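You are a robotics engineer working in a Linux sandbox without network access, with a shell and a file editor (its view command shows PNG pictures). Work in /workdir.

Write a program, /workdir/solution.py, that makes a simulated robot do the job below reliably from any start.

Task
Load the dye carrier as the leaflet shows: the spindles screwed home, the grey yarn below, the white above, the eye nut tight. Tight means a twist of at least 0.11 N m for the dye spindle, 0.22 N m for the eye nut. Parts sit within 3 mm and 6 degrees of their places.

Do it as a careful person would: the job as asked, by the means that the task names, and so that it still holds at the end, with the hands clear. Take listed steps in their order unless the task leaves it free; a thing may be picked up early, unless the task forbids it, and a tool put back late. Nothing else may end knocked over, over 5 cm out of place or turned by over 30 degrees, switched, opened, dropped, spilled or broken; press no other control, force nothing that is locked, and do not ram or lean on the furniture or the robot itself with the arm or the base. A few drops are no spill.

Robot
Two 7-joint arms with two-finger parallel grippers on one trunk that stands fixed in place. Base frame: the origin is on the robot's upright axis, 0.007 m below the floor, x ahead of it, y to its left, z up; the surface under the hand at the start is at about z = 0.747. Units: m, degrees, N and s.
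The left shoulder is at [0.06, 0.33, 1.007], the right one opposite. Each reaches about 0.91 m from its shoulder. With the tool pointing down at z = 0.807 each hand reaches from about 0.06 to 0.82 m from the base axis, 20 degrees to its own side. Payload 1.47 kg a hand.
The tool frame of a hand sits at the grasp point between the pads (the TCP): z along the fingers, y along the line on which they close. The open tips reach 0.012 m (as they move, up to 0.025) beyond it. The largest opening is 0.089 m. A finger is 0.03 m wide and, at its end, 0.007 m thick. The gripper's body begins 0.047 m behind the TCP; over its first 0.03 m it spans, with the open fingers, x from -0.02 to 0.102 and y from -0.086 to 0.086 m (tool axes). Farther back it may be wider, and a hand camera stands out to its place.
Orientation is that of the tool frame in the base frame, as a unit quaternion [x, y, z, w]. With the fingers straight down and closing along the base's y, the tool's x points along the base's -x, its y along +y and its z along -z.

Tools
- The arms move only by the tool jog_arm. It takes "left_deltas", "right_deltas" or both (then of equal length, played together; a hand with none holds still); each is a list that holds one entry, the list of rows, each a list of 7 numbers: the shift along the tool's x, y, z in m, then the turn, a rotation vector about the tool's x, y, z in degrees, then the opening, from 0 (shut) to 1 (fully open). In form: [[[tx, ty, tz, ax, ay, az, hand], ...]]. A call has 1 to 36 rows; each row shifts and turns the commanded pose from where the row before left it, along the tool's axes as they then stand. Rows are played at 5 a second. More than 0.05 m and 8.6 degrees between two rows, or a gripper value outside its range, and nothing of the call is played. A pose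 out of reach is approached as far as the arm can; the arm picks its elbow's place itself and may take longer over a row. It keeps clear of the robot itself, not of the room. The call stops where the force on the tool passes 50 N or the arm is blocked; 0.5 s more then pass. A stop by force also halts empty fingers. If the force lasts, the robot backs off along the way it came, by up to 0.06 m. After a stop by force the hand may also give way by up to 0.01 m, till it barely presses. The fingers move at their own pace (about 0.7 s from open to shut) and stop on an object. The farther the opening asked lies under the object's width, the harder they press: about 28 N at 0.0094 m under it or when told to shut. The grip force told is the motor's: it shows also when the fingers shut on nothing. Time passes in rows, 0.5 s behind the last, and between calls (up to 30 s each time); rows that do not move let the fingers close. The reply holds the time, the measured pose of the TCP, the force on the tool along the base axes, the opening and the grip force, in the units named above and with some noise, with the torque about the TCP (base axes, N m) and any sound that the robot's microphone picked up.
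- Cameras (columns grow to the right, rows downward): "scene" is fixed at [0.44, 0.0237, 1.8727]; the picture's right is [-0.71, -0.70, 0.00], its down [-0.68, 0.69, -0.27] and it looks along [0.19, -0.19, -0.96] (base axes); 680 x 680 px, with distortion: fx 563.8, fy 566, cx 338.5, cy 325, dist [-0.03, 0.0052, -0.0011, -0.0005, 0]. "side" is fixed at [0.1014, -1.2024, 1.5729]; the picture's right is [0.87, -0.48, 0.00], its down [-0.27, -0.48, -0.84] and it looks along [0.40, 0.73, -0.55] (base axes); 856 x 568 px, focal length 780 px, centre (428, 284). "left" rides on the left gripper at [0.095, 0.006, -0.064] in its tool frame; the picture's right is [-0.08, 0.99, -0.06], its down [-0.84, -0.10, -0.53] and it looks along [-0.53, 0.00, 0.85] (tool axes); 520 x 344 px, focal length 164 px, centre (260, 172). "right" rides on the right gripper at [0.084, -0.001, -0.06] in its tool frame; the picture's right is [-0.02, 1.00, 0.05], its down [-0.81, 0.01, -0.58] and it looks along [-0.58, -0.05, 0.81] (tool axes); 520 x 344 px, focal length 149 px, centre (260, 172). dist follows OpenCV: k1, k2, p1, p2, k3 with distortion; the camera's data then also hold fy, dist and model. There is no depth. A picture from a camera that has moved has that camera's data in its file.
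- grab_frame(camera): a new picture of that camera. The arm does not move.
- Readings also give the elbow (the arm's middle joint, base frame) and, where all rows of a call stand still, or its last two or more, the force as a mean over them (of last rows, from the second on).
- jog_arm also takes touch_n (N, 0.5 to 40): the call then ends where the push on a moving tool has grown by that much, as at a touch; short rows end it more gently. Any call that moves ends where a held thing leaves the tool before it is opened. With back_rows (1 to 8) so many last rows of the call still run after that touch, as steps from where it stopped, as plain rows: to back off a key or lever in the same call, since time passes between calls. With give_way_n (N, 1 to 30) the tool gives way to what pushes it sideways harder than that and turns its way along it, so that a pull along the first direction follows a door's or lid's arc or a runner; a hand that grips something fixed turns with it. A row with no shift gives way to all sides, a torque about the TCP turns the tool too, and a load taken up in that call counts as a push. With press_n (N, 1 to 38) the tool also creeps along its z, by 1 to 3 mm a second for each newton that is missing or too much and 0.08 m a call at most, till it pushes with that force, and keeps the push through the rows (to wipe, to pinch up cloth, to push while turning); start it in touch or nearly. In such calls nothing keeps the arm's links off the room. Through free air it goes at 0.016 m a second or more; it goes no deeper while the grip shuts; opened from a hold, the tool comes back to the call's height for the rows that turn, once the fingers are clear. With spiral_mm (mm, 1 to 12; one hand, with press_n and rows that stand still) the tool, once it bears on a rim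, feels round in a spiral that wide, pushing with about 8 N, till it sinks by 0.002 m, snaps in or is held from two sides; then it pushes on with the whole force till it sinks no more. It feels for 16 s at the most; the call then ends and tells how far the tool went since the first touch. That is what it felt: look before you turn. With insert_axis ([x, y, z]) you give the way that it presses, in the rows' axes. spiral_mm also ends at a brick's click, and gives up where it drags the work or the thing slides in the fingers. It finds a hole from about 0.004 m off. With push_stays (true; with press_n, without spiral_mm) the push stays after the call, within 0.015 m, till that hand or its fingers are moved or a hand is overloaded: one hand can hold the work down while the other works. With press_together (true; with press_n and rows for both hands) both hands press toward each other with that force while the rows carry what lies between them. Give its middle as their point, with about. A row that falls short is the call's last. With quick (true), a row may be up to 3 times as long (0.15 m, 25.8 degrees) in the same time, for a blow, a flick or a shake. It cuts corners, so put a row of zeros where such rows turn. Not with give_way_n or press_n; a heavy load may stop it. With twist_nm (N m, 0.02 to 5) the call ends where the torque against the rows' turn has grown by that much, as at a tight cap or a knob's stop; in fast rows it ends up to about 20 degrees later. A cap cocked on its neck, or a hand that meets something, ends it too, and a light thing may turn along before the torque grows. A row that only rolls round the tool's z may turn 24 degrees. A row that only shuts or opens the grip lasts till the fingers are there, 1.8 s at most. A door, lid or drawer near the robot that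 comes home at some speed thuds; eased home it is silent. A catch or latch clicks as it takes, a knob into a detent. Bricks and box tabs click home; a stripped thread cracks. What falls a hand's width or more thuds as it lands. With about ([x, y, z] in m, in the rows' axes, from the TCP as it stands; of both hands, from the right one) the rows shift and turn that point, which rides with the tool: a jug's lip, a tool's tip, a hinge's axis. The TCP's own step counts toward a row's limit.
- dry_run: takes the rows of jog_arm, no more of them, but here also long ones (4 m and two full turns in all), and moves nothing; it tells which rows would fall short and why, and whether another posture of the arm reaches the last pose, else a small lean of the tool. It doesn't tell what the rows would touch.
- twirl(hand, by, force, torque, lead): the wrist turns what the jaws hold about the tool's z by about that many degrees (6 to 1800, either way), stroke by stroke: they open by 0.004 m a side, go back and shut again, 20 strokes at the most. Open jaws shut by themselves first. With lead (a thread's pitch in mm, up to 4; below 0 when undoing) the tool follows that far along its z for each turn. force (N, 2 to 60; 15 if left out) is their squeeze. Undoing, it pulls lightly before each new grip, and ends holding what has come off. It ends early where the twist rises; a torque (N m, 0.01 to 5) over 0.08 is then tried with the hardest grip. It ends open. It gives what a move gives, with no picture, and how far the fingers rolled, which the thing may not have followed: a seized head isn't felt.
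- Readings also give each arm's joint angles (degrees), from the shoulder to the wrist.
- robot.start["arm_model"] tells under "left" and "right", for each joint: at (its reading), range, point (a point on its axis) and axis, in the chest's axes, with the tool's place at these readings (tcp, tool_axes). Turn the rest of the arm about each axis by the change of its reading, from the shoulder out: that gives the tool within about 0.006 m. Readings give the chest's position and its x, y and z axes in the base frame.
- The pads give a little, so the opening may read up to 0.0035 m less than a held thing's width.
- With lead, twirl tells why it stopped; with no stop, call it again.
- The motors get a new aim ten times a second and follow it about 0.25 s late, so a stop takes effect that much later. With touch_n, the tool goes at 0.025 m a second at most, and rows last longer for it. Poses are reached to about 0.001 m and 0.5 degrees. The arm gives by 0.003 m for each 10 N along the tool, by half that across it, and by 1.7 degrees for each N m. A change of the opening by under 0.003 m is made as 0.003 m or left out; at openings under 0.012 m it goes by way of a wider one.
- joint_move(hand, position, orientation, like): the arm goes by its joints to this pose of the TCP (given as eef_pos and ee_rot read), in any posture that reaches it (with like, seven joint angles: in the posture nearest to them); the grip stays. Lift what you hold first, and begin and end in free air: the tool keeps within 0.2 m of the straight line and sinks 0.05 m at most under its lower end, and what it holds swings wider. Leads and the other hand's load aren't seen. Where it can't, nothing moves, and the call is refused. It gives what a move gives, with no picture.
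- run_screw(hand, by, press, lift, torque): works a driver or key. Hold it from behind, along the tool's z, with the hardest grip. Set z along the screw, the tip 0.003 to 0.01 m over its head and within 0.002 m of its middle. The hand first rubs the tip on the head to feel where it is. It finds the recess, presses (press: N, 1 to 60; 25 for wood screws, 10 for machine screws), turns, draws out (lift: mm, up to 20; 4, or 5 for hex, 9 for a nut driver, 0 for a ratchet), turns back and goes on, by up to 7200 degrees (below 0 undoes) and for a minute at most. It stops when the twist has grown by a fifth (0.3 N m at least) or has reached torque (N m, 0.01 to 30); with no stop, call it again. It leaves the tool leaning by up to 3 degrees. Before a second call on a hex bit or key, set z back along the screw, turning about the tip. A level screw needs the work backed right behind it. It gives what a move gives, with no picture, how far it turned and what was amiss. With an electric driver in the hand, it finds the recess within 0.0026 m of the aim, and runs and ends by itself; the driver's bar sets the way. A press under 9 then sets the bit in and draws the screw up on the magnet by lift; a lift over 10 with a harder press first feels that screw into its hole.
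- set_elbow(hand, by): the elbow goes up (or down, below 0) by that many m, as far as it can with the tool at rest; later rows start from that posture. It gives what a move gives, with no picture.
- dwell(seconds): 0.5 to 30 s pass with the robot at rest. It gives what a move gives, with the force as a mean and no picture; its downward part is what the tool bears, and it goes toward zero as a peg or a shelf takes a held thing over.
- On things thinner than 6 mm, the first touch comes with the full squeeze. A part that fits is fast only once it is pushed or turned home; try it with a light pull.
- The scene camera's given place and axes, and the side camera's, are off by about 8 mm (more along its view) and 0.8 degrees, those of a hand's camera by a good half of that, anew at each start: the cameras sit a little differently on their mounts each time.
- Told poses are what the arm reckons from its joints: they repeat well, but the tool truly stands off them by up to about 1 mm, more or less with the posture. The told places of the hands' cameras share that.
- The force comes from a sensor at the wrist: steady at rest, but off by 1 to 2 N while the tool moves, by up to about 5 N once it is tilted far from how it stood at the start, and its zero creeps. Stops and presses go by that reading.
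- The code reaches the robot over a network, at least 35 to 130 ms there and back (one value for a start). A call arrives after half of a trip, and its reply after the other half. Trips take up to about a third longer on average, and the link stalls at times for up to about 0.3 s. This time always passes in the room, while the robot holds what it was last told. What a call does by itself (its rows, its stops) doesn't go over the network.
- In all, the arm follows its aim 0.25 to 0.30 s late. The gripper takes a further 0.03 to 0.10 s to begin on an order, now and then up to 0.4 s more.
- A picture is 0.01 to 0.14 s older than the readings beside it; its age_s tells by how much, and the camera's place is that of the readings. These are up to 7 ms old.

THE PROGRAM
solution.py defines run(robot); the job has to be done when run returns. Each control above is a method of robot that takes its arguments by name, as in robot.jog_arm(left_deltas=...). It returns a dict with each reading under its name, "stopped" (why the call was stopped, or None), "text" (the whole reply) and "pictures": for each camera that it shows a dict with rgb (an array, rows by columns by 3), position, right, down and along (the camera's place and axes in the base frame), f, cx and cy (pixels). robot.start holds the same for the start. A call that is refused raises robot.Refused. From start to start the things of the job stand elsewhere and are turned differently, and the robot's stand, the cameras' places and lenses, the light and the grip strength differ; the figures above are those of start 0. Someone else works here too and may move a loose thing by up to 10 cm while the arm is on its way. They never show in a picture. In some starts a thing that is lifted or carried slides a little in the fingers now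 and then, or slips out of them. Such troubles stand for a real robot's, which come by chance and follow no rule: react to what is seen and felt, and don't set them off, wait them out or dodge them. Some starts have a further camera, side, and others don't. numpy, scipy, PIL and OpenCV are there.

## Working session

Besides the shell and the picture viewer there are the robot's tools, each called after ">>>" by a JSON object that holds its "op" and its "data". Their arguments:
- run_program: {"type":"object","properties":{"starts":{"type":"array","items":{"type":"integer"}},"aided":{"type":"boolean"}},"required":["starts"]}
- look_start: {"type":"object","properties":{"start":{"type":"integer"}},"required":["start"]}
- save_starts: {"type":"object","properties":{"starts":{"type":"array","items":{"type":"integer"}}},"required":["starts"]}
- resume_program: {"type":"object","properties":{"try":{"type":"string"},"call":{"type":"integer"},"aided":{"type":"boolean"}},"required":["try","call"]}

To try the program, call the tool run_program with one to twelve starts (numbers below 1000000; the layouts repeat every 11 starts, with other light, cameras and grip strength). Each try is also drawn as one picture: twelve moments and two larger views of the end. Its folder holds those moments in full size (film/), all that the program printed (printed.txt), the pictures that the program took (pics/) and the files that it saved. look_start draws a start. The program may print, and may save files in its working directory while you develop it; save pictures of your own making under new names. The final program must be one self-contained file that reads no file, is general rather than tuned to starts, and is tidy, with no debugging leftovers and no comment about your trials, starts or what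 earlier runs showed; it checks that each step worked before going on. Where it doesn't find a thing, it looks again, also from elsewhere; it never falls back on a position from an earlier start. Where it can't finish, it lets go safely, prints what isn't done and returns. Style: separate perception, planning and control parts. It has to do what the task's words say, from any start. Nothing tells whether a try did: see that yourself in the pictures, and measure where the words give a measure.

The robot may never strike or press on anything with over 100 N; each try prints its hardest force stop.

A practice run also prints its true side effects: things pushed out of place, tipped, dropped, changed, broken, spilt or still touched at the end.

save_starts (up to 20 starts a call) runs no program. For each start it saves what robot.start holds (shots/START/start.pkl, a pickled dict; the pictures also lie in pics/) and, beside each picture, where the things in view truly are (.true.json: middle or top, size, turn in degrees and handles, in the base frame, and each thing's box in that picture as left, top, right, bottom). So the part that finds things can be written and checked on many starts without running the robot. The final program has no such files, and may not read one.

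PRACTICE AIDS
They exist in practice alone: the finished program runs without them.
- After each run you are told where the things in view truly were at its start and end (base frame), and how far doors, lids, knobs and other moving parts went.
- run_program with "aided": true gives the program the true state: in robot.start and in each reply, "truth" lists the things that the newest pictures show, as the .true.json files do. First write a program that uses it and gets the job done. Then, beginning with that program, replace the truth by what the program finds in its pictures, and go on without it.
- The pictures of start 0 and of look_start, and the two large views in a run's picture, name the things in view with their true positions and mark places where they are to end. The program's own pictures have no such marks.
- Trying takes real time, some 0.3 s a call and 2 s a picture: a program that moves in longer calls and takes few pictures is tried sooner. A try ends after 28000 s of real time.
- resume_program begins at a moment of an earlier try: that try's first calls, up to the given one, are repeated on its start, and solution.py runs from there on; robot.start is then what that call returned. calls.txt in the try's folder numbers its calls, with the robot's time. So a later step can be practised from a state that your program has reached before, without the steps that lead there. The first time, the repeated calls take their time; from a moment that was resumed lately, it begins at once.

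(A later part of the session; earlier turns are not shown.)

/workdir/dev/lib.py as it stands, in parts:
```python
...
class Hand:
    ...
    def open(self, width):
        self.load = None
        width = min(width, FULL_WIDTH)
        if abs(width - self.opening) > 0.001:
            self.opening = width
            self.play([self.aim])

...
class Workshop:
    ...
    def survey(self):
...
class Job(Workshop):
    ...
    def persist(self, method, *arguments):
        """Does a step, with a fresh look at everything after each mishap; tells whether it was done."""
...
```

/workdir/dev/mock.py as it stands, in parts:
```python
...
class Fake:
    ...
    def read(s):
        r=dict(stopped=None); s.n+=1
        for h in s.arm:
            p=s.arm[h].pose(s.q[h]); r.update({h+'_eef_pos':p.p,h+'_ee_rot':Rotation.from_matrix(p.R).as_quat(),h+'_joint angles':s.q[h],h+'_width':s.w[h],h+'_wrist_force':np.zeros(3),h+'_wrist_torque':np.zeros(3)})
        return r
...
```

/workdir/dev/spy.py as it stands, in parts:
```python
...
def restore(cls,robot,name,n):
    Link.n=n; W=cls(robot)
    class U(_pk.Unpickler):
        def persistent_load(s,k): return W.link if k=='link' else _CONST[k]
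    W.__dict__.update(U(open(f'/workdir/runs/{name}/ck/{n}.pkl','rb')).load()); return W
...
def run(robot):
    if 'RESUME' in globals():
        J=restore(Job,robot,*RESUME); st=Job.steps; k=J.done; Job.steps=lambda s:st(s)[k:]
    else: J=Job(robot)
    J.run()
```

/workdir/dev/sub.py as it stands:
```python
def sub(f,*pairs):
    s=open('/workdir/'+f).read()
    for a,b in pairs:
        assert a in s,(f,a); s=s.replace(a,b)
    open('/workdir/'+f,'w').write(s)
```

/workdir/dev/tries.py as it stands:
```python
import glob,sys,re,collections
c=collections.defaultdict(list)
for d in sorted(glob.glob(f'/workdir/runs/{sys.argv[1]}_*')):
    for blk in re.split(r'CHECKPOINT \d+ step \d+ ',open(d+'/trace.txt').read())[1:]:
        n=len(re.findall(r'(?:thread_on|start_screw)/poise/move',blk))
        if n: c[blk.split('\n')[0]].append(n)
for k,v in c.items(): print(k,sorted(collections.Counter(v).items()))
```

```bash
cd /workdir && ./tm 38 49 100 175 | cut -c1-140
```

```text
100 195.6 r fetch/pass_over/open 0.4542 0.1829 0.938 F -0.8 -0.1 0.4 w 0.0363 q7 14.1 
101 196.8 r fetch/pass_over/move 0.4334 0.1269 0.9384 F -0.9 -0.2 0.2 w 0.0363 q7 14.2 
104 PIC 2 left pass_over/note_load/look
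   LOAD dye spindle d [-2.9, 0.0, 1.1] rot 2.1 sc=0.88
107 PIC 3 left start_screw/bring_over/look
   LOAD dye spindle d [0.3, 0.0, -0.6] rot -0.1 sc=0.89
   BASE True  m=[0.5699, 0.0067, 0.8307] yaw=108.8  sc=0.92 moved [0.8, -1.1, 0.0]
108 209.2 l start_screw/poise/move 0.5496 0.0672 0.921 F 0.2 0.0 -0.1 w 0.0161 q7 166.3 
109 209.9 l poise/settle/move 0.5493 0.0662 0.9117 F 0.1 -0.1 0.0 w 0.0161 q7 166.4 
110 210.7 l start_screw/poise/settle 0.5498 0.0671 0.9121 F 0.2 -0.2 0.0 w 0.0161 q7 166.7 
111 211.5 l start_screw/poise/settle 0.5489 0.0679 0.9116 F 0.1 0.0 -0.1 w 0.0161 q7 166.7 
112 212.3 l start_screw/poise/settle 0.5492 0.0662 0.9124 F 0.1 0.0 -0.1 w 0.0161 q7 166.9 
113 213.1 l start_screw/poise/settle 0.5496 0.0672 0.9119 F 0.2 0.0 -0.1 w 0.0161 q7 166.7 
114 214.7 l start_screw/feel 0.5488 0.0682 0.9058 F -2.3 1.8 0.3 w 0.0161 q7 166.7  ST 5: TOUCH
115 222.5 l start_screw/turn 0.5486 0.0682 0.9042 F -4.4 3.0 4.1 w 0.0161 q7 -121.2 
116 224.6 l start_screw/is_held_fast 0.5485 0.0682 0.9045 F -2.8 1.9 0.0 w 0.0161 q7 -121.2  ST 6: TOUCH
CHECKPOINT 116 step 3 run_spindle_down 
117 225.8 l run_spindle_down/reach_top/open 0.5498 0.0676 0.9049 F 0.0 0.0 0.0 w 0.0285 q7 -121.2 
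118 226.5 l run_spindle_down/reach_top/move 0.5497 0.0662 0.9046 F 0.1 0.3 0.0 w 0.0285 q7 -121.0 
119 229.9 l run_spindle_down/roll 0.5497 0.067 0.9048 F 0.4 -0.1 0.1 w 0.0285 q7 153.2 
120 230.9 l run_spindle_down/grip/shuts_on 0.5497 0.0669 0.9049 F 1.5 0.7 -0.1 w 0.0164 q7 153.4 
121 234.4 l run_spindle_down/roll 0.5503 0.068 0.9033 F 1.5 2.0 -0.1 w 0.0164 q7 -151.4 
122 235.3 l run_spindle_down/open 0.5497 0.0665 0.9034 F 0.2 -0.1 -0.1 w 0.0285 q7 -151.4 
123 238.7 l run_spindle_down/roll 0.5495 0.067 0.903 F 0.1 0.0 -0.1 w 0.0285 q7 151.6 
124 239.7 l run_spindle_down/grip/shuts_on 0.5497 0.067 0.9031 F 0.6 -0.1 0.0 w 0.0161 q7 151.5 
125 243.5 l run_spindle_down/roll 0.5503 0.0678 0.9018 F -0.6 2.5 -0.1 w 0.0161 q7 -151.9 
126 244.5 l run_spindle_down/open 0.5499 0.0661 0.9025 F 0.1 0.0 -0.1 w 0.0285 q7 -151.6 
127 247.8 l run_spindle_down/roll 0.55 0.067 0.902 F 0.0 -0.2 0.0 w 0.0285 q7 151.4 
128 249.0 l run_spindle_down/grip/shuts_on 0.5499 0.0667 0.9022 F 0.7 0.1 -0.1 w 0.0161 q7 151.3 
129 252.4 l run_spindle_down/roll 0.5505 0.0676 0.9006 F 1.7 2.0 -0.1 w 0.0161 q7 -151.4 
130 253.4 l run_spindle_down/open 0.5495 0.0661 0.9007 F 0.1 -0.1 -0.1 w 0.0285 q7 -151.2 
131 256.8 l run_spindle_down/roll 0.5497 0.0672 0.9009 F 0.1 0.1 -0.3 w 0.0285 q7 151.2 
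132 257.9 l run_spindle_down/grip/shuts_on 0.5496 0.067 0.901 F 1.0 0.4 -0.1 w 0.0161 q7 151.2 
133 262.3 l run_spindle_down/roll 0.55 0.0678 0.8995 F 1.6 2.2 0.0 w 0.0161 q7 -151.3 
134 263.3 l run_spindle_down/open 0.5492 0.0668 0.8994 F 0.2 0.1 -0.2 w 0.0285 q7 -151.3 
135 266.7 l run_spindle_down/roll 0.5497 0.0664 0.8998 F 0.2 0.0 -0.2 w 0.0285 q7 151.5 
136 267.6 l run_spindle_down/grip/shuts_on 0.5497 0.0664 0.8998 F 0.2 0.1 0.0 w 0.0164 q7 151.5 
137 270.9 l run_spindle_down/roll 0.5489 0.0687 0.8985 F -0.9 0.3 0.0 w 0.0161 q7 -68.9  ST 12: the torque grew by the amount asked
138 271.9 l run_spindle_down/open 0.5495 0.0692 0.8988 F 0.2 0.0 -0.1 w 0.0285 q7 -68.9 
139 274.7 l run_spindle_down/roll 0.5492 0.0692 0.8987 F 0.0 0.1 -0.1 w 0.0288 q7 156.8 
140 275.8 l run_spindle_down/grip/shuts_on 0.5483 0.0689 0.8989 F -2.1 -1.2 0.4 w 0.0164 q7 156.8 
141 276.7 l run_spindle_down/roll 0.5481 0.0691 0.8989 F -1.8 0.7 0.4 w 0.0161 q7 153.9  ST 2: the torque grew by the amount asked
142 277.7 l run_spindle_down/open 0.5492 0.0685 0.8982 F 0.2 0.0 -0.1 w 0.0285 q7 153.9 
143 278.4 l run_spindle_down/roll 0.5493 0.0689 0.8984 F 0.2 0.2 -0.1 w 0.0285 q7 165.7 
144 279.6 l run_spindle_down/grip/shuts_on 0.5489 0.0684 0.8983 F -0.6 -0.7 0.0 w 0.0164 q7 165.6 
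145 280.4 l run_spindle_down/roll 0.549 0.0684 0.8984 F -1.1 -0.4 0.2 w 0.0161 q7 165.6  ST 2: the torque grew by the amount asked
146 281.4 l run_spindle_down/open 0.549 0.0685 0.8984 F 0.1 0.1 0.0 w 0.0285 q7 165.4 
147 282.4 l run_spindle_down/check_height/move 0.5489 0.0685 0.953 F 0.4 0.0 -0.5 w 0.0285 q7 165.8 
148 283.6 l _to2/touch/open 0.5491 0.0679 0.9536 F 0.2 0.0 0.0 w 0.0 q7 165.8 
149 284.3 l _to2/touch/move 0.5494 0.0665 0.9464 F 0.1 0.0 0.0 w 0.0 q7 165.9 
150 287.1 l _to2/touch/feel 0.5493 0.0665 0.9334 F -0.3 0.2 0.7 w 0.0 q7 165.8  ST 11: TOUCH
151 288.3 l _to2/touch/move 0.5492 0.0669 0.9969 F 0.0 0.0 -0.4 w 0.0 q7 166.1 
   TOUCH [0.5495, 0.0667, 0.9082] rise 0.9
CHECKPOINT 151 step 4 tighten_spindle 
```

```bash
cd /workdir && cat > /tmp/e.py <<'E'
exec(open('dev/sub.py').read())
sub('dev/spy.py',('Link.n=n; W=cls(robot)',"Link.n=int(str(n).rstrip('m')); W=cls(robot)"),
("Job.steps=lambda s:st(s)[k:]\n","Job.steps=lambda s:st(s)[k:]\n        if str(RESUME[1])[-1]=='m': J.persist(J.withdraw); J.survey(); J.done=k\n"))
E
python3 /tmp/e.py; ./go 'MAX_MISHAPS=14; STOP_AT=3; RESUME=("034_start49","174m")'
```

```text
(no output)
```

>>> {"op": "resume_program", "data": {"try": "034_start49", "call": 174, "aided": true}}

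```text
start 49: the program ran to its end; ended at 400 s after 43 calls; force stops 0; side effects: dc spindle2 is still touched; picture: runs/039_start49/film.png
truly, at the start (base frame, m): carrier base middle [0.643, 0.049, 0.831], turned -97.0 degrees; grey trial package middle [0.702, -0.172, 0.762], turned 40.0 degrees; white trial package middle [0.482, 0.293, 0.762], turned 132.0 degrees; package spacer middle [0.788, 0.097, 0.743], turned -161.0 degrees; sealing cone middle [0.822, -0.207, 0.745], turned 24.0 degrees; grey trial package middle [0.465, -0.051, 0.762], turned 122.0 degrees; white trial package middle [0.479, 0.157, 0.762], turned -78.0 degrees; package spacer middle [0.561, 0.303, 0.743], turned 68.0 degrees; sealing cone middle [0.526, -0.282, 0.745], turned -100.0 degrees; grey trial package middle [0.612, 0.367, 0.762], turned 158.0 degrees; white trial package middle [0.808, 0.218, 0.762], turned 121.0 degrees; package spacer middle [0.905, 0.336, 0.743], turned 123.0 degrees; sealing cone middle [0.734, 0.388, 0.745], turned 83.0 degrees; star plate middle [0.782, -0.353, 0.755], turned -94.0 degrees; thick washer middle [0.707, -0.258, 0.743], turned 158.0 degrees; dye spindle middle [0.69, 0.461, 0.751], turned -15.0 degrees
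truly, at the end (base frame, m): carrier base middle [0.569, 0.008, 0.831], turned -101.0 degrees; grey trial package middle [0.702, -0.172, 0.762], turned 40.0 degrees; white trial package middle [0.482, 0.293, 0.762], turned 132.0 degrees; package spacer middle [0.788, 0.097, 0.743], turned -161.0 degrees; sealing cone middle [0.822, -0.207, 0.745], turned 24.0 degrees; grey trial package middle [0.418, -0.246, 0.762], turned 100.0 degrees; white trial package middle [0.479, 0.157, 0.762], turned -78.0 degrees; package spacer middle [0.561, 0.303, 0.743], turned 68.0 degrees; sealing cone middle [0.526, -0.282, 0.745], turned -100.0 degrees; grey trial package middle [0.612, 0.367, 0.762], turned 158.0 degrees; white trial package middle [0.808, 0.218, 0.762], turned 121.0 degrees; package spacer middle [0.905, 0.336, 0.743], turned 123.0 degrees; sealing cone middle [0.734, 0.388, 0.745], turned 83.0 degrees; star plate middle [0.782, -0.353, 0.755], turned -94.0 degrees; thick washer middle [0.707, -0.258, 0.743], turned 158.0 degrees; dye spindle middle [0.69, 0.461, 0.751], turned -15.0 degrees
                                      ^^^^^^^^^^^^^^^^^^^^^^^^^^^^^
SystemError: dev stop
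```

```bash
cd /workdir && ./tm 39 49 100 205 | cut -c1-140; grep SURVEY runs/039*/trace.txt | grep -o "spindle([^)]*)"
```

```text
178 PIC 0 left let_go/find_load/look
   LOAD dye spindle d [25.0, 0.0, -6.2] rot 29.4 sc=0.85
181 314.7 l let_go/lay_down/move 0.4305 0.401 0.8594 F 0.3 0.1 -1.6 w 0.0161 q7 162.5 
182 317.5 l let_go/lay_down/feel 0.4311 0.401 0.8084 F 1.1 -0.3 0.8 w 0.0161 q7 164.0 
183 319.3 l let_go/lay_down/feel 0.4306 0.4011 0.7985 F 0.9 -0.3 -0.5 w 0.0161 q7 164.2 
184 320.3 l let_go/lay_down/open 0.4303 0.4014 0.7983 F 0.5 0.0 -0.1 w 0.0285 q7 164.2 
185 322.4 l let_go/lay_down/move 0.4618 0.3895 0.8657 F 0.3 0.1 -0.3 w 0.0285 q7 162.1 
187 PIC 1 scene _run_module_as_main/_run_code/survey
CHECKPOINT 187 step 2 start_screw dye spindle
190 PIC 2 left pick/look_from/look
   SEE True dye spindle m=[0.5146, 0.4741, 0.7517] yaw=32.0 z=[0.529, -0.846, -0.069] sc=0.88 moved [4.0, 1.5, -0.0] err [-97.4, 107.1, -10.
191 348.1 l pick/descend/move 0.5048 0.49 0.8243 F 0.0 0.0 0.3 w 0.0341 q7 107.9 
192 350.9 l pick/descend/feel 0.5036 0.4916 0.7717 F 0.0 0.0 0.2 w 0.0341 q7 108.4 
193 351.9 l pick/grip/shuts_on 0.5036 0.4915 0.7716 F 0.2 0.0 0.1 w 0.0161 q7 108.4 
194 353.5 l fetch/pick/move 0.5056 0.489 0.8463 F 0.0 0.1 -1.6 w 0.0161 q7 107.5 
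197 PIC 3 left fetch/pass_over/look
   LOAD dye spindle d [0.5, 0.0, -1.0] rot -0.6 sc=0.90
201 365.6 r fetch/pass_over/move 0.4601 -0.1978 1.0656 F -0.2 -0.3 0.3 w 0.0363 q7 18.7 
202 368.2 r fetch/pass_over/feel 0.4597 -0.1987 1.0213 F -0.1 -0.4 0.2 w 0.0363 q7 18.6 
203 369.4 r pass_over/grip/shuts_on 0.4598 -0.1989 1.0214 F -0.1 -1.2 0.6 w 0.0161 q7 18.6 
204 370.4 l fetch/pass_over/open 0.4601 -0.1818 0.9389 F 0.1 -0.4 0.2 w 0.0363 q7 28.2 
205 371.5 l fetch/pass_over/move 0.4594 -0.1222 0.9386 F 0.1 -0.8 0.1 w 0.0363 q7 27.9 
spindle(0.69,0.46,0.74)
spindle(0.38,0.42,0.70)
spindle(0.51,0.47,0.66)
```

```bash
cd /workdir && ./mk 0 10 && ./go 'MAX_MISHAPS=14'; rm -rf /tmp/src_040; cp -r src /tmp/src_040
```

```text
1 47s 632 w2 sh:spin/br B(0.44,0.12) h20x2 h26x3 TIGHT sh:pack/fex2 sh:spac/fe
0 51s 638 w2 B(0.48,-0.06) h20x2 h34x2 sh:spin/fe sh:cone/fex2 sh:plat/fe
3 50s 609 w2 B(0.48,0.08) h20x4 TIGHTx2 sh:pack/fex2 sh:spac/fe
2 61s 629 w2 B(0.54,0.00) h26x2 sh:spin/fex2 h20 sh:pack/ma TIGHTx2 sh:pack/fe sh:spac/fe sh:plat/fe
4 45s 599 w2 h20x4 TIGHT sh:pack/fe sh:cone/fe sh:wash/fe
5 50s 667 w2 sh:pack/br B(0.54,-0.02) h20x4 sh:spac/fex2 sh:pack/fe sh:cone/fe sh:plat/fe sh:nut/fe
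6 45s 636 w2 sh:pack/br sh:spin/br B(0.48,0.08) h26x3 TIGHTx2 sh:pack/fe sh:spac/fe sh:plat/fe h20
7 67s 668 w2 sh:pack/br sh:spin/br B(0.48,-0.08) h20x3 sh:pack/ma TIGHTx3 sh:spin/fe h26 sh:pack/fex2 sh:plat/ma sh:spac/fe
8 59s 683 w2 sh:spac/br sh:pack/brx2 sh:cone/br B(0.67,-0.19) B(0.44,-0.12) h20x3 sh:spin/fex2 sh:plat/fe h26
9 76s 662 w2 sh:pack/brx2 B(0.46,-0.10) h20x3 sh:pack/ma TIGHTx2 sh:spin/fe sh:pack/fe sh:spac/fe sh:cone/fe sh:wash/fe h26
10 65s 649 w2 sh:wash/br sh:pack/br B(0.50,-0.06) sh:spin/fex3 h20x3 TIGHTx2 sh:pack/fe sh:spac/fe h34
```

>>> {"op": "run_program", "data": {"starts": [56,57,58,59,60,61,62,63,64,65,66,67], "aided": true}}

```text
start 56: the program ran to its end; ended at 1578 s after 863 calls; force stops 0; side effects: none; picture: runs/040_start56/film.png
truly, at the start (base frame, m): carrier base middle [0.679, 0.078, 0.832], turned -87.0 degrees; grey trial package middle [0.857, 0.155, 0.769], turned 122.0 degrees; white trial package middle [0.606, -0.154, 0.769], turned 158.0 degrees; package spacer middle [0.762, -0.087, 0.751], turned 91.0 degrees; sealing cone middle [0.564, -0.11, 0.753], turned 33.0 degrees; grey trial package middle [0.469, -0.014, 0.769], turned 55.0 degrees; white trial package middle [0.542, 0.464, 0.769], turned 20.0 degrees; package spacer middle [0.667, 0.449, 0.751], turned -115.0 degrees; sealing cone middle [0.507, 0.249, 0.753], turned -17.0 degrees; grey trial package middle [0.859, 0.005, 0.769], turned 30.0 degrees; white trial package middle [0.758, 0.445, 0.769], turned 83.0 degrees; package spacer middle [0.745, -0.369, 0.751], turned 69.0 degrees; sealing cone middle [0.608, -0.296, 0.753], turned 32.0 degrees; star plate middle [0.746, -0.316, 0.764], turned -111.0 degrees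; thick washer middle [0.685, 0.562, 0.751], turned 177.0 degrees; dye spindle middle [0.636, 0.446, 0.763], turned 127.0 degrees
truly, at the end (base frame, m): carrier base middle [0.544, 0.026, 0.832], turned -89.0 degrees; grey trial package middle [0.515, 0.076, 0.805], turned -133.0 degrees; white trial package middle [0.602, 0.027, 0.857], turned 138.0 degrees; package spacer middle [0.516, -0.025, 0.831], turned -53.0 degrees; sealing cone middle [0.515, 0.076, 0.884], turned 45.0 degrees; grey trial package middle [0.603, 0.027, 0.805], turned 43.0 degrees; white trial package middle [0.515, 0.076, 0.857], turned -19.0 degrees; package spacer middle [0.602, 0.027, 0.831], turned -154.0 degrees; sealing cone middle [0.602, 0.027, 0.884], turned 14.0 degrees; grey trial package middle [0.516, -0.024, 0.805], turned -118.0 degrees; white trial package middle [0.516, -0.024, 0.857], turned -7.0 degrees; package spacer middle [0.515, 0.076, 0.831], turned 109.0 degrees; sealing cone middle [0.516, -0.024, 0.884], turned 84.0 degrees; star plate middle [0.559, 0.026, 0.894], turned -90.0 degrees; thick washer middle [0.544, 0.026, 0.9], turned 78.0 degrees; dye spindle middle [0.516, -0.025, 0.833], turned -23.0 degrees
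The carrier is loaded.

start 57: the program ran to its end; ended at 1548 s after 857 calls; force stops 0; side effects: none; picture: runs/040_start57/film.png
truly, at the start (base frame, m): carrier base middle [0.668, -0.059, 0.829], turned 40.0 degrees; grey trial package middle [0.475, -0.112, 0.763], turned 152.0 degrees; white trial package middle [0.582, -0.36, 0.763], turned -121.0 degrees; package spacer middle [0.488, 0.248, 0.745], turned -176.0 degrees; sealing cone middle [0.7, -0.324, 0.747], turned 82.0 degrees; grey trial package middle [0.593, 0.431, 0.763], turned -102.0 degrees; white trial package middle [0.732, 0.309, 0.763], turned -5.0 degrees; package spacer middle [0.801, 0.171, 0.745], turned -179.0 degrees; sealing cone middle [0.477, -0.212, 0.747], turned -94.0 degrees; grey trial package middle [0.813, 0.384, 0.763], turned -158.0 degrees; white trial package middle [0.662, -0.236, 0.763], turned -19.0 degrees; package spacer middle [0.59, 0.256, 0.745], turned -55.0 degrees; sealing cone middle [0.698, -0.387, 0.747], turned -116.0 degrees; star plate middle [0.812, -0.4, 0.757], turned -92.0 degrees; thick washer middle [0.565, -0.194, 0.745], turned 108.0 degrees; dye spindle middle [0.846, -0.055, 0.753], turned -8.0 degrees
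truly, at the end (base frame, m): carrier base middle [0.548, -0.005, 0.829], turned 42.0 degrees; grey trial package middle [0.507, 0.04, 0.801], turned -117.0 degrees; white trial package middle [0.508, 0.04, 0.854], turned -29.0 degrees; package spacer middle [0.607, 0.007, 0.828], turned 178.0 degrees; sealing cone middle [0.529, -0.063, 0.883], turned 114.0 degrees; grey trial package middle [0.607, 0.006, 0.801], turned -96.0 degrees; white trial package middle [0.607, 0.007, 0.854], turned -14.0 degrees; package spacer middle [0.529, -0.063, 0.828], turned 118.0 degrees; sealing cone middle [0.607, 0.007, 0.883], turned -63.0 degrees; grey trial package middle [0.529, -0.062, 0.801], turned 115.0 degrees; white trial package middle [0.529, -0.063, 0.854], turned 3.0 degrees; package spacer middle [0.508, 0.04, 0.828], turned -53.0 degrees; sealing cone middle [0.508, 0.04, 0.883], turned -75.0 degrees; star plate middle [0.563, -0.002, 0.893], turned -78.0 degrees; thick washer middle [0.549, -0.005, 0.9], turned 131.0 degrees; dye spindle middle [0.508, 0.04, 0.83], turned -45.0 degrees
Trouble: the dye spindle isn't where it was.
The carrier is loaded.

start 58: the program ran to its end; ended at 1469 s after 802 calls; force stops 0; side effects: none; picture: runs/040_start58/film.png
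truly, at the start (base frame, m): carrier base middle [0.65, 0.069, 0.822], turned -84.0 degrees; grey trial package middle [0.796, 0.371, 0.757], turned 17.0 degrees; white trial package middle [0.67, -0.073, 0.757], turned -1.0 degrees; package spacer middle [0.541, 0.46, 0.74], turned -104.0 degrees; sealing cone middle [0.532, -0.136, 0.742], turned -12.0 degrees; grey trial package middle [0.742, -0.112, 0.757], turned 103.0 degrees; white trial package middle [0.782, 0.072, 0.757], turned -146.0 degrees; package spacer middle [0.546, -0.054, 0.74], turned -77.0 degrees; sealing cone middle [0.615, -0.341, 0.742], turned -57.0 degrees; grey trial package middle [0.427, 0.221, 0.757], turned 167.0 degrees; white trial package middle [0.503, 0.277, 0.757], turned 145.0 degrees; package spacer middle [0.779, 0.161, 0.74], turned -62.0 degrees; sealing cone middle [0.642, -0.453, 0.742], turned -26.0 degrees; star plate middle [0.753, -0.323, 0.752], turned -83.0 degrees; thick washer middle [0.596, 0.325, 0.739], turned 109.0 degrees; dye spindle middle [0.584, 0.464, 0.747], turned -166.0 degrees
truly, at the end (base frame, m): carrier base middle [0.488, 0.071, 0.822], turned -79.0 degrees; grey trial package middle [0.468, 0.014, 0.794], turned -63.0 degrees; white trial package middle [0.449, 0.115, 0.846], turned 71.0 degrees; package spacer middle [0.545, 0.082, 0.82], turned -149.0 degrees; sealing cone middle [0.546, 0.081, 0.875], turned 8.0 degrees; grey trial package middle [0.449, 0.116, 0.794], turned 179.0 degrees; white trial package middle [0.468, 0.015, 0.846], turned 159.0 degrees; package spacer middle [0.449, 0.115, 0.82], turned -14.0 degrees; sealing cone middle [0.449, 0.115, 0.875], turned 33.0 degrees; grey trial package middle [0.545, 0.082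, 0.794], turned -161.0 degrees; white trial package middle [0.545, 0.082, 0.846], turned 126.0 degrees; package spacer middle [0.468, 0.015, 0.82], turned -124.0 degrees; sealing cone middle [0.468, 0.015, 0.875], turned 74.0 degrees; star plate middle [0.501, 0.073, 0.884], turned -80.0 degrees; thick washer middle [0.488, 0.07, 0.89], turned 98.0 degrees; dye spindle middle [0.468, 0.015, 0.823], turned -155.0 degrees
Trouble: the left hand shut to 32 mm, not on 46 mm.
The carrier is loaded.

start 59: the program ran to its end; ended at 1535 s after 868 calls; force stops 0; side effects: none; picture: runs/040_start59/film.png
truly, at the start (base frame, m): carrier base middle [0.511, -0.063, 0.834], turned -97.0 degrees; grey trial package middle [0.724, 0.553, 0.77], turned -179.0 degrees; white trial package middle [0.35, -0.134, 0.77], turned -162.0 degrees; package spacer middle [0.521, -0.246, 0.753], turned 72.0 degrees; sealing cone middle [0.736, 0.429, 0.755], turned 51.0 degrees; grey trial package middle [0.356, -0.335, 0.77], turned 34.0 degrees; white trial package middle [0.557, 0.352, 0.77], turned -71.0 degrees; package spacer middle [0.542, 0.517, 0.753], turned 59.0 degrees; sealing cone middle [0.608, -0.218, 0.755], turned 108.0 degrees; grey trial package middle [0.728, 0.308, 0.77], turned 70.0 degrees; white trial package middle [0.723, -0.043, 0.77], turned 58.0 degrees; package spacer middle [0.721, -0.182, 0.753], turned -165.0 degrees; sealing cone middle [0.817, 0.068, 0.755], turned 18.0 degrees; star plate middle [0.714, -0.341, 0.765], turned -91.0 degrees; thick washer middle [0.887, 0.245, 0.752], turned 103.0 degrees; dye spindle middle [0.565, 0.118, 0.76], turned -77.0 degrees
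truly, at the end (base frame, m): carrier base middle [0.51, -0.064, 0.834], turned -97.0 degrees; grey trial package middle [0.568, -0.072, 0.807], turned 137.0 degrees; white trial package middle [0.487, -0.01, 0.859], turned -108.0 degrees; package spacer middle [0.474, -0.11, 0.833], turned -36.0 degrees; sealing cone middle [0.487, -0.009, 0.887], turned -31.0 degrees; grey trial package middle [0.487, -0.01, 0.807], turned 124.0 degrees; white trial package middle [0.474, -0.11, 0.859], turned -160.0 degrees; package spacer middle [0.487, -0.01, 0.833], turned 126.0 degrees; sealing cone middle [0.474, -0.11, 0.887], turned 141.0 degrees; grey trial package middle [0.474, -0.11, 0.807], turned -26.0 degrees; white trial package middle [0.567, -0.071, 0.859], turned 75.0 degrees; package spacer middle [0.568, -0.071, 0.833], turned -171.0 degrees; sealing cone middle [0.567, -0.071, 0.887], turned 31.0 degrees; star plate middle [0.525, -0.066, 0.896], turned -98.0 degrees; thick washer middle [0.51, -0.064, 0.902], turned 104.0 degrees; dye spindle middle [0.568, -0.071, 0.835], turned -71.0 degrees
Trouble: the right hand shut to 37 mm, not on 51 mm.
The carrier is loaded.

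start 60: the program ran to its end; ended at 1525 s after 874 calls; force stops 0; side effects: none; picture: runs/040_start60/film.png
truly, at the start (base frame, m): carrier base middle [0.643, 0.049, 0.831], turned -97.0 degrees; grey trial package middle [0.702, -0.172, 0.762], turned 40.0 degrees; white trial package middle [0.482, 0.293, 0.762], turned 132.0 degrees; package spacer middle [0.788, 0.097, 0.743], turned -161.0 degrees; sealing cone middle [0.822, -0.207, 0.745], turned 24.0 degrees; grey trial package middle [0.465, -0.051, 0.762], turned 122.0 degrees; white trial package middle [0.479, 0.157, 0.762], turned -78.0 degrees; package spacer middle [0.561, 0.303, 0.743], turned 68.0 degrees; sealing cone middle [0.526, -0.282, 0.745], turned -100.0 degrees; grey trial package middle [0.612, 0.367, 0.762], turned 158.0 degrees; white trial package middle [0.808, 0.218, 0.762], turned 121.0 degrees; package spacer middle [0.905, 0.336, 0.743], turned 123.0 degrees; sealing cone middle [0.734, 0.388, 0.745], turned 83.0 degrees; star plate middle [0.782, -0.353, 0.755], turned -94.0 degrees; thick washer middle [0.707, -0.258, 0.743], turned 158.0 degrees; dye spindle middle [0.69, 0.461, 0.751], turned -15.0 degrees
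truly, at the end (base frame, m): carrier base middle [0.57, 0.008, 0.831], turned -100.0 degrees; grey trial package middle [0.529, -0.04, 0.801], turned -76.0 degrees; white trial package middle [0.549, 0.067, 0.857], turned 102.0 degrees; package spacer middle [0.53, -0.041, 0.829], turned 120.0 degrees; sealing cone middle [0.633, -0.004, 0.887], turned 5.0 degrees; grey trial package middle [0.548, 0.067, 0.801], turned -161.0 degrees; white trial package middle [0.53, -0.041, 0.857], turned -42.0 degrees; package spacer middle [0.549, 0.068, 0.829], turned 133.0 degrees; sealing cone middle [0.53, -0.04, 0.887], turned -49.0 degrees; grey trial package middle [0.633, -0.003, 0.801], turned 178.0 degrees; white trial package middle [0.633, -0.003, 0.857], turned 151.0 degrees; package spacer middle [0.633, -0.003, 0.829], turned 133.0 degrees; sealing cone middle [0.549, 0.067, 0.887], turned 22.0 degrees; star plate middle [0.587, 0.005, 0.898], turned -100.0 degrees; thick washer middle [0.571, 0.007, 0.905], turned 169.0 degrees; dye spindle middle [0.633, -0.004, 0.832], turned -72.0 degrees
The carrier is loaded.

start 61: the program ran to its end; ended at 1520 s after 863 calls; force stops 0; side effects: none; picture: runs/040_start61/film.png
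truly, at the start (base frame, m): carrier base middle [0.698, 0.161, 0.833], turned -173.0 degrees; grey trial package middle [0.734, -0.012, 0.764], turned 27.0 degrees; white trial package middle [0.535, 0.368, 0.764], turned -171.0 degrees; package spacer middle [0.495, 0.549, 0.745], turned 158.0 degrees; sealing cone middle [0.757, 0.471, 0.747], turned -71.0 degrees; grey trial package middle [0.594, -0.133, 0.764], turned 139.0 degrees; white trial package middle [0.452, -0.003, 0.764], turned 62.0 degrees; package spacer middle [0.824, 0.556, 0.745], turned -26.0 degrees; sealing cone middle [0.468, -0.289, 0.747], turned 135.0 degrees; grey trial package middle [0.305, 0.434, 0.764], turned -99.0 degrees; white trial package middle [0.416, 0.407, 0.764], turned 16.0 degrees; package spacer middle [0.606, -0.027, 0.745], turned 110.0 degrees; sealing cone middle [0.532, -0.11, 0.747], turned -105.0 degrees; star plate middle [0.738, -0.296, 0.757], turned -76.0 degrees; thick washer middle [0.67, -0.233, 0.745], turned 161.0 degrees; dye spindle middle [0.496, 0.171, 0.753], turned -168.0 degrees
truly, at the end (base frame, m): carrier base middle [0.493, 0.071, 0.833], turned -175.0 degrees; grey trial package middle [0.498, 0.007, 0.803], turned -58.0 degrees; white trial package middle [0.436, 0.097, 0.859], turned 123.0 degrees; package spacer middle [0.545, 0.108, 0.831], turned 163.0 degrees; sealing cone middle [0.499, 0.008, 0.889], turned -162.0 degrees; grey trial package middle [0.545, 0.108, 0.803], turned 121.0 degrees; white trial package middle [0.499, 0.008, 0.859], turned 84.0 degrees; package spacer middle [0.499, 0.008, 0.831], turned -134.0 degrees; sealing cone middle [0.545, 0.107, 0.889], turned 175.0 degrees; grey trial package middle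 [0.436, 0.098, 0.803], turned 75.0 degrees; white trial package middle [0.544, 0.107, 0.859], turned 2.0 degrees; package spacer middle [0.436, 0.098, 0.831], turned -162.0 degrees; sealing cone middle [0.436, 0.097, 0.889], turned -110.0 degrees; star plate middle [0.506, 0.08, 0.9], turned -55.0 degrees; thick washer middle [0.493, 0.071, 0.906], turned 167.0 degrees; dye spindle middle [0.545, 0.107, 0.834], turned -3.0 degrees
The carrier is loaded.

start 62: the program ran to its end; ended at 1732 s after 969 calls; force stops 0; side effects: none; picture: runs/040_start62/film.png
truly, at the start (base frame, m): carrier base middle [0.688, -0.105, 0.833], turned 65.0 degrees; grey trial package middle [0.799, -0.259, 0.769], turned 128.0 degrees; white trial package middle [0.471, 0.011, 0.769], turned -33.0 degrees; package spacer middle [0.703, -0.393, 0.751], turned 26.0 degrees; sealing cone middle [0.623, 0.273, 0.753], turned 116.0 degrees; grey trial package middle [0.786, 0.057, 0.769], turned -165.0 degrees; white trial package middle [0.574, -0.291, 0.769], turned 179.0 degrees; package spacer middle [0.44, -0.212, 0.751], turned 175.0 degrees; sealing cone middle [0.687, -0.54, 0.753], turned 141.0 degrees; grey trial package middle [0.586, -0.505, 0.769], turned 81.0 degrees; white trial package middle [0.514, 0.137, 0.769], turned -128.0 degrees; package spacer middle [0.757, 0.202, 0.751], turned -105.0 degrees; sealing cone middle [0.486, 0.321, 0.753], turned 146.0 degrees; star plate middle [0.763, -0.461, 0.763], turned -88.0 degrees; thick washer middle [0.542, -0.431, 0.75], turned 110.0 degrees; dye spindle middle [0.541, -0.122, 0.759], turned 162.0 degrees
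truly, at the end (base frame, m): carrier base middle [0.486, -0.09, 0.833], turned 76.0 degrees; grey trial package middle [0.502, -0.147, 0.806], turned 84.0 degrees; white trial package middle [0.429, -0.075, 0.858], turned -53.0 degrees; package spacer middle [0.502, -0.147, 0.832], turned -5.0 degrees; sealing cone middle [0.429, -0.075, 0.887], turned 71.0 degrees; grey trial package middle [0.428, -0.074, 0.806], turned 50.0 degrees; white trial package middle [0.528, -0.047, 0.858], turned -115.0 degrees; package spacer middle [0.428, -0.074, 0.832], turned 97.0 degrees; sealing cone middle [0.502, -0.147, 0.887], turned -131.0 degrees; grey trial package middle [0.527, -0.047, 0.806], turned 120.0 degrees; white trial package middle [0.502, -0.147, 0.858], turned -163.0 degrees; package spacer middle [0.528, -0.047, 0.832], turned -81.0 degrees; sealing cone middle [0.527, -0.047, 0.887], turned 152.0 degrees; star plate middle [0.497, -0.079, 0.897], turned -44.0 degrees; thick washer middle [0.487, -0.09, 0.903], turned -168.0 degrees; dye spindle middle [0.528, -0.047, 0.835], turned -124.0 degrees
Trouble: the star plate slipped out of the right hand.
Trouble: the right hand shut to 0 mm, not on 17 mm.
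Trouble: the star plate slipped out of the right hand.
Trouble: the thick washer slipped out of the right hand.
Trouble: the thick washer slipped out of the right hand.
Trouble: the eye nut slipped out of the right hand.
The carrier is loaded.

start 63: the program ran to its end; ended at 1614 s after 897 calls; force stops 0; side effects: none; picture: runs/040_start63/film.png
truly, at the start (base frame, m): carrier base middle [0.746, -0.149, 0.829], turned 71.0 degrees; grey trial package middle [0.72, 0.11, 0.758], turned 21.0 degrees; white trial package middle [0.505, 0.253, 0.758], turned -178.0 degrees; package spacer middle [0.622, -0.542, 0.739], turned -11.0 degrees; sealing cone middle [0.715, -0.313, 0.741], turned 105.0 degrees; grey trial package middle [0.52, -0.118, 0.758], turned -110.0 degrees; white trial package middle [0.448, -0.066, 0.758], turned -58.0 degrees; package spacer middle [0.722, 0.202, 0.739], turned 25.0 degrees; sealing cone middle [0.47, 0.148, 0.741], turned -61.0 degrees; grey trial package middle [0.566, -0.468, 0.758], turned 67.0 degrees; white trial package middle [0.622, -0.363, 0.758], turned 77.0 degrees; package spacer middle [0.557, -0.217, 0.739], turned -118.0 degrees; sealing cone middle [0.602, 0.089, 0.741], turned 86.0 degrees; star plate middle [0.803, -0.557, 0.751], turned -87.0 degrees; thick washer middle [0.714, -0.393, 0.738], turned -141.0 degrees; dye spindle middle [0.83, 0.171, 0.747], turned 177.0 degrees
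truly, at the end (base frame, m): carrier base middle [0.445, -0.125, 0.829], turned 73.0 degrees; grey trial package middle [0.46, -0.19, 0.798], turned -37.0 degrees; white trial package middle [0.46, -0.189, 0.856], turned 137.0 degrees; package spacer middle [0.459, -0.189, 0.827], turned -37.0 degrees; sealing cone middle [0.46, -0.188, 0.887], turned 167.0 degrees; grey trial package middle [0.494, -0.081, 0.798], turned -60.0 degrees; white trial package middle [0.383, -0.106, 0.856], turned -52.0 degrees; package spacer middle [0.494, -0.08, 0.827], turned 49.0 degrees; sealing cone middle [0.494, -0.081, 0.887], turned -39.0 degrees; grey trial package middle [0.383, -0.106, 0.798], turned -140.0 degrees; white trial package middle [0.493, -0.082, 0.856], turned 139.0 degrees; package spacer middle [0.383, -0.105, 0.827], turned -6.0 degrees; sealing cone middle [0.383, -0.106, 0.887], turned 78.0 degrees; star plate middle [0.457, -0.114, 0.898], turned -47.0 degrees; thick washer middle [0.446, -0.125, 0.905], turned -159.0 degrees; dye spindle middle [0.383, -0.106, 0.83], turned 150.0 degrees
The carrier is loaded.

start 64: the program ran to its end; ended at 1526 s after 850 calls; force stops 0; side effects: none; picture: runs/040_start64/film.png
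truly, at the start (base frame, m): carrier base middle [0.637, -0.085, 0.816], turned -75.0 degrees; grey trial package middle [0.805, 0.264, 0.752], turned -21.0 degrees; white trial package middle [0.697, -0.233, 0.752], turned -94.0 degrees; package spacer middle [0.447, 0.105, 0.735], turned -43.0 degrees; sealing cone middle [0.892, -0.372, 0.737], turned 112.0 degrees; grey trial package middle [0.465, -0.095, 0.752], turned -25.0 degrees; white trial package middle [0.526, -0.483, 0.752], turned -120.0 degrees; package spacer middle [0.78, -0.35, 0.735], turned 153.0 degrees; sealing cone middle [0.719, 0.173, 0.737], turned 49.0 degrees; grey trial package middle [0.398, 0.014, 0.752], turned -35.0 degrees; white trial package middle [0.493, -0.019, 0.752], turned 35.0 degrees; package spacer middle [0.595, -0.296, 0.735], turned 173.0 degrees; sealing cone middle [0.626, 0.366, 0.737], turned 84.0 degrees; star plate middle [0.739, -0.509, 0.747], turned -99.0 degrees; thick washer middle [0.8, -0.265, 0.734], turned 62.0 degrees; dye spindle middle [0.5, 0.386, 0.742], turned -176.0 degrees
truly, at the end (base frame, m): carrier base middle [0.485, -0.09, 0.816], turned -74.0 degrees; grey trial package middle [0.471, -0.148, 0.788], turned -104.0 degrees; white trial package middle [0.443, -0.05, 0.84], turned -108.0 degrees; package spacer middle [0.541, -0.074, 0.814], turned -29.0 degrees; sealing cone middle [0.472, -0.147, 0.868], turned 167.0 degrees; grey trial package middle [0.541, -0.074, 0.788], turned -66.0 degrees; white trial package middle [0.542, -0.074, 0.84], turned -45.0 degrees; package spacer middle [0.472, -0.147, 0.814], turned 92.0 degrees; sealing cone middle [0.443, -0.05, 0.868], turned 16.0 degrees; grey trial package middle [0.443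, -0.05, 0.788], turned -29.0 degrees; white trial package middle [0.472, -0.147, 0.84], turned -46.0 degrees; package spacer middle [0.443, -0.05, 0.814], turned -81.0 degrees; sealing cone middle [0.541, -0.074, 0.868], turned 81.0 degrees; star plate middle [0.5, -0.086, 0.878], turned -74.0 degrees; thick washer middle [0.486, -0.091, 0.884], turned 58.0 degrees; dye spindle middle [0.542, -0.074, 0.817], turned -88.0 degrees
Trouble: the right hand fell short of its aim.
The carrier is loaded.

start 65: the program ran to its end; ended at 1542 s after 880 calls; force stops 0; side effects: none; picture: runs/040_start65/film.png
truly, at the start (base frame, m): carrier base middle [0.741, -0.17, 0.828], turned -84.0 degrees; grey trial package middle [0.503, -0.425, 0.765], turned -167.0 degrees; white trial package middle [0.704, -0.305, 0.765], turned -124.0 degrees; package spacer middle [0.508, 0.172, 0.748], turned -96.0 degrees; sealing cone middle [0.403, -0.499, 0.75], turned 23.0 degrees; grey trial package middle [0.627, 0.176, 0.765], turned -79.0 degrees; white trial package middle [0.414, -0.134, 0.765], turned -19.0 degrees; package spacer middle [0.908, -0.343, 0.748], turned -101.0 degrees; sealing cone middle [0.51, -0.211, 0.75], turned -39.0 degrees; grey trial package middle [0.789, 0.035, 0.765], turned -81.0 degrees; white trial package middle [0.475, 0.075, 0.765], turned -103.0 degrees; package spacer middle [0.754, 0.168, 0.748], turned -21.0 degrees; sealing cone middle [0.395, 0.227, 0.75], turned -83.0 degrees; star plate middle [0.789, -0.441, 0.76], turned -91.0 degrees; thick washer middle [0.566, -0.074, 0.747], turned 36.0 degrees; dye spindle middle [0.868, 0.316, 0.755], turned -123.0 degrees
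truly, at the end (base frame, m): carrier base middle [0.504, -0.051, 0.828], turned -79.0 degrees; grey trial package middle [0.562, -0.039, 0.801], turned -166.0 degrees; white trial package middle [0.486, -0.106, 0.853], turned -92.0 degrees; package spacer middle [0.561, -0.039, 0.827], turned -92.0 degrees; sealing cone middle [0.561, -0.039, 0.881], turned 25.0 degrees; grey trial package middle [0.466, -0.007, 0.801], turned -108.0 degrees; white trial package middle [0.466, -0.007, 0.853], turned -37.0 degrees; package spacer middle [0.465, -0.007, 0.827], turned 11.0 degrees; sealing cone middle [0.465, -0.007, 0.881], turned -26.0 degrees; grey trial package middle [0.485, -0.105, 0.801], turned -136.0 degrees; white trial package middle [0.561, -0.038, 0.853], turned -61.0 degrees; package spacer middle [0.486, -0.106, 0.827], turned -90.0 degrees; sealing cone middle [0.486, -0.106, 0.881], turned 179.0 degrees; star plate middle [0.519, -0.048, 0.89], turned -79.0 degrees; thick washer middle [0.504, -0.051, 0.896], turned 3.0 degrees; dye spindle middle [0.485, -0.106, 0.83], turned 66.0 degrees
Trouble: the left hand shut to 31 mm, not on 45 mm.
The carrier is loaded.

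start 66: the program ran to its end; ended at 1606 s after 914 calls; force stops 0; side effects: none; picture: runs/040_start66/film.png
truly, at the start (base frame, m): carrier base middle [0.716, -0.155, 0.836], turned 36.0 degrees; grey trial package middle [0.55, 0.154, 0.77], turned 141.0 degrees; white trial package middle [0.756, -0.358, 0.77], turned 83.0 degrees; package spacer middle [0.635, -0.406, 0.751], turned 79.0 degrees; sealing cone middle [0.476, -0.366, 0.753], turned -107.0 degrees; grey trial package middle [0.473, 0.287, 0.77], turned 71.0 degrees; white trial package middle [0.563, -0.471, 0.77], turned -132.0 degrees; package spacer middle [0.554, 0.27, 0.751], turned -117.0 degrees; sealing cone middle [0.842, 0.182, 0.753], turned 169.0 degrees; grey trial package middle [0.717, 0.186, 0.77], turned 60.0 degrees; white trial package middle [0.638, -0.574, 0.77], turned 92.0 degrees; package spacer middle [0.505, -0.211, 0.751], turned -65.0 degrees; sealing cone middle [0.867, -0.515, 0.753], turned -155.0 degrees; star plate middle [0.77, -0.483, 0.763], turned -75.0 degrees; thick washer middle [0.633, 0.3, 0.751], turned 169.0 degrees; dye spindle middle [0.814, 0.245, 0.759], turned 74.0 degrees
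truly, at the end (base frame, m): carrier base middle [0.48, -0.093, 0.836], turned 44.0 degrees; grey trial package middle [0.438, -0.049, 0.807], turned -35.0 degrees; white trial package middle [0.464, -0.152, 0.862], turned 177.0 degrees; package spacer middle [0.463, -0.152, 0.834], turned 13.0 degrees; sealing cone middle [0.539, -0.079, 0.891], turned -52.0 degrees; grey trial package middle [0.539, -0.079, 0.807], turned 63.0 degrees; white trial package middle [0.539, -0.078, 0.862], turned -127.0 degrees; package spacer middle [0.539, -0.078, 0.834], turned -101.0 degrees; sealing cone middle [0.463, -0.153, 0.891], turned 93.0 degrees; grey trial package middle [0.463, -0.152, 0.807], turned -7.0 degrees; white trial package middle [0.438, -0.05, 0.862], turned 97.0 degrees; sealing cone middle [0.438, -0.049, 0.891], turned -150.0 degrees; star plate middle [0.495, -0.09, 0.901], turned -76.0 degrees; thick washer middle [0.481, -0.094, 0.907], turned 163.0 degrees; dye spindle middle [0.437, -0.049, 0.837], turned 49.0 degrees; dye spindle middle [0.464, -0.153, 0.837], turned -42.0 degrees
Trouble: the right hand shut to 34 mm, not on 48 mm.
Trouble: the right hand fell short of its aim.
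The carrier is loaded.

start 67: the program ran to its end; ended at 1577 s after 915 calls; force stops 0; side effects: none; picture: runs/040_start67/film.png
truly, at the start (base frame, m): carrier base middle [0.679, 0.078, 0.832], turned -87.0 degrees; grey trial package middle [0.857, 0.155, 0.769], turned 122.0 degrees; white trial package middle [0.606, -0.154, 0.769], turned 158.0 degrees; package spacer middle [0.762, -0.087, 0.751], turned 91.0 degrees; sealing cone middle [0.564, -0.11, 0.753], turned 33.0 degrees; grey trial package middle [0.469, -0.014, 0.769], turned 55.0 degrees; white trial package middle [0.542, 0.464, 0.769], turned 20.0 degrees; package spacer middle [0.667, 0.449, 0.751], turned -115.0 degrees; sealing cone middle [0.507, 0.249, 0.753], turned -17.0 degrees; grey trial package middle [0.859, 0.005, 0.769], turned 30.0 degrees; white trial package middle [0.758, 0.445, 0.769], turned 83.0 degrees; package spacer middle [0.745, -0.369, 0.751], turned 69.0 degrees; sealing cone middle [0.608, -0.296, 0.753], turned 32.0 degrees; star plate middle [0.746, -0.316, 0.764], turned -111.0 degrees; thick washer middle [0.685, 0.562, 0.751], turned 177.0 degrees; dye spindle middle [0.636, 0.446, 0.763], turned 127.0 degrees
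truly, at the end (base frame, m): carrier base middle [0.548, 0.024, 0.832], turned -92.0 degrees; grey trial package middle [0.52, 0.075, 0.805], turned -136.0 degrees; white trial package middle [0.606, 0.023, 0.857], turned 136.0 degrees; package spacer middle [0.517, -0.025, 0.831], turned -21.0 degrees; sealing cone middle [0.52, 0.075, 0.884], turned 51.0 degrees; grey trial package middle [0.606, 0.023, 0.805], turned -18.0 degrees; white trial package middle [0.52, 0.075, 0.857], turned -62.0 degrees; package spacer middle [0.606, 0.023, 0.831], turned -117.0 degrees; sealing cone middle [0.607, 0.022, 0.884], turned -38.0 degrees; grey trial package middle [0.517, -0.026, 0.805], turned -170.0 degrees; white trial package middle [0.517, -0.025, 0.857], turned -9.0 degrees; package spacer middle [0.52, 0.076, 0.831], turned 109.0 degrees; sealing cone middle [0.517, -0.025, 0.884], turned 50.0 degrees; star plate middle [0.562, 0.023, 0.894], turned -92.0 degrees; thick washer middle [0.548, 0.024, 0.9], turned 175.0 degrees; dye spindle middle [0.517, -0.026, 0.833], turned -30.0 degrees
The carrier is loaded.
```

```bash
cd /workdir; ./sm 40; python3 dev/tries.py 040
```

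```text
== 040_start56 CHECKPOINT 858 step 27 withdraw 
== 040_start57 CHECKPOINT 853 step 27 withdraw 
   74 (ck 68) 2 start_screw MISHAP the dye spindle isn't where it was
== 040_start58 CHECKPOINT 797 step 27 withdraw 
   444 (ck 435) 15 stack MISHAP the left hand shut to 32 mm, not on 46 mm
== 040_start59 CHECKPOINT 863 step 27 withdraw 
   549 (ck 540) 19 stack MISHAP the right hand shut to 37 mm, not on 51 mm
== 040_start60 CHECKPOINT 868 step 27 withdraw 
== 040_start61 CHECKPOINT 858 step 27 withdraw 
== 040_start62 CHECKPOINT 964 step 27 withdraw 
   551 (ck 539) 16 stack MISHAP the star plate slipped out of the right hand
   777 (ck 741) 23 stack MISHAP the right hand shut to 0 mm, not on 17 mm
   801 (ck 741) 23 stack MISHAP the star plate slipped out of the right hand
   822 (ck 810) 24 stack MISHAP the thick washer slipped out of the right hand
   836 (ck 810) 24 stack MISHAP the thick washer slipped out of the right hand
   872 (ck 862) 25 start_screw MISHAP the eye nut slipped out of the right hand
== 040_start63 CHECKPOINT 892 step 27 withdraw 
== 040_start64 CHECKPOINT 845 step 27 withdraw 
   645 (ck 636) 22 stack MISHAP the right hand fell short of its aim
== 040_start65 CHECKPOINT 876 step 27 withdraw 
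   495 (ck 487) 15 stack MISHAP the left hand shut to 31 mm, not on 45 mm
== 040_start66 CHECKPOINT 909 step 27 withdraw 
   30 (ck 18) 1 bring_base MISHAP the right hand shut to 34 mm, not on 48 mm
   122 (ck 101) 2 start_screw MISHAP the right hand fell short of its aim
== 040_start67 CHECKPOINT 909 step 27 withdraw 
start_screw dye spindle [(1, 36)]
stack grey package [(1, 36)]
stack package spacer [(1, 34), (2, 2)]
stack white package [(1, 32), (2, 4)]
stack sealing cone [(1, 36)]
stack star plate [(1, 12)]
stack thick washer [(1, 11), (4, 1)]
start_screw eye nut [(1, 12)]
```

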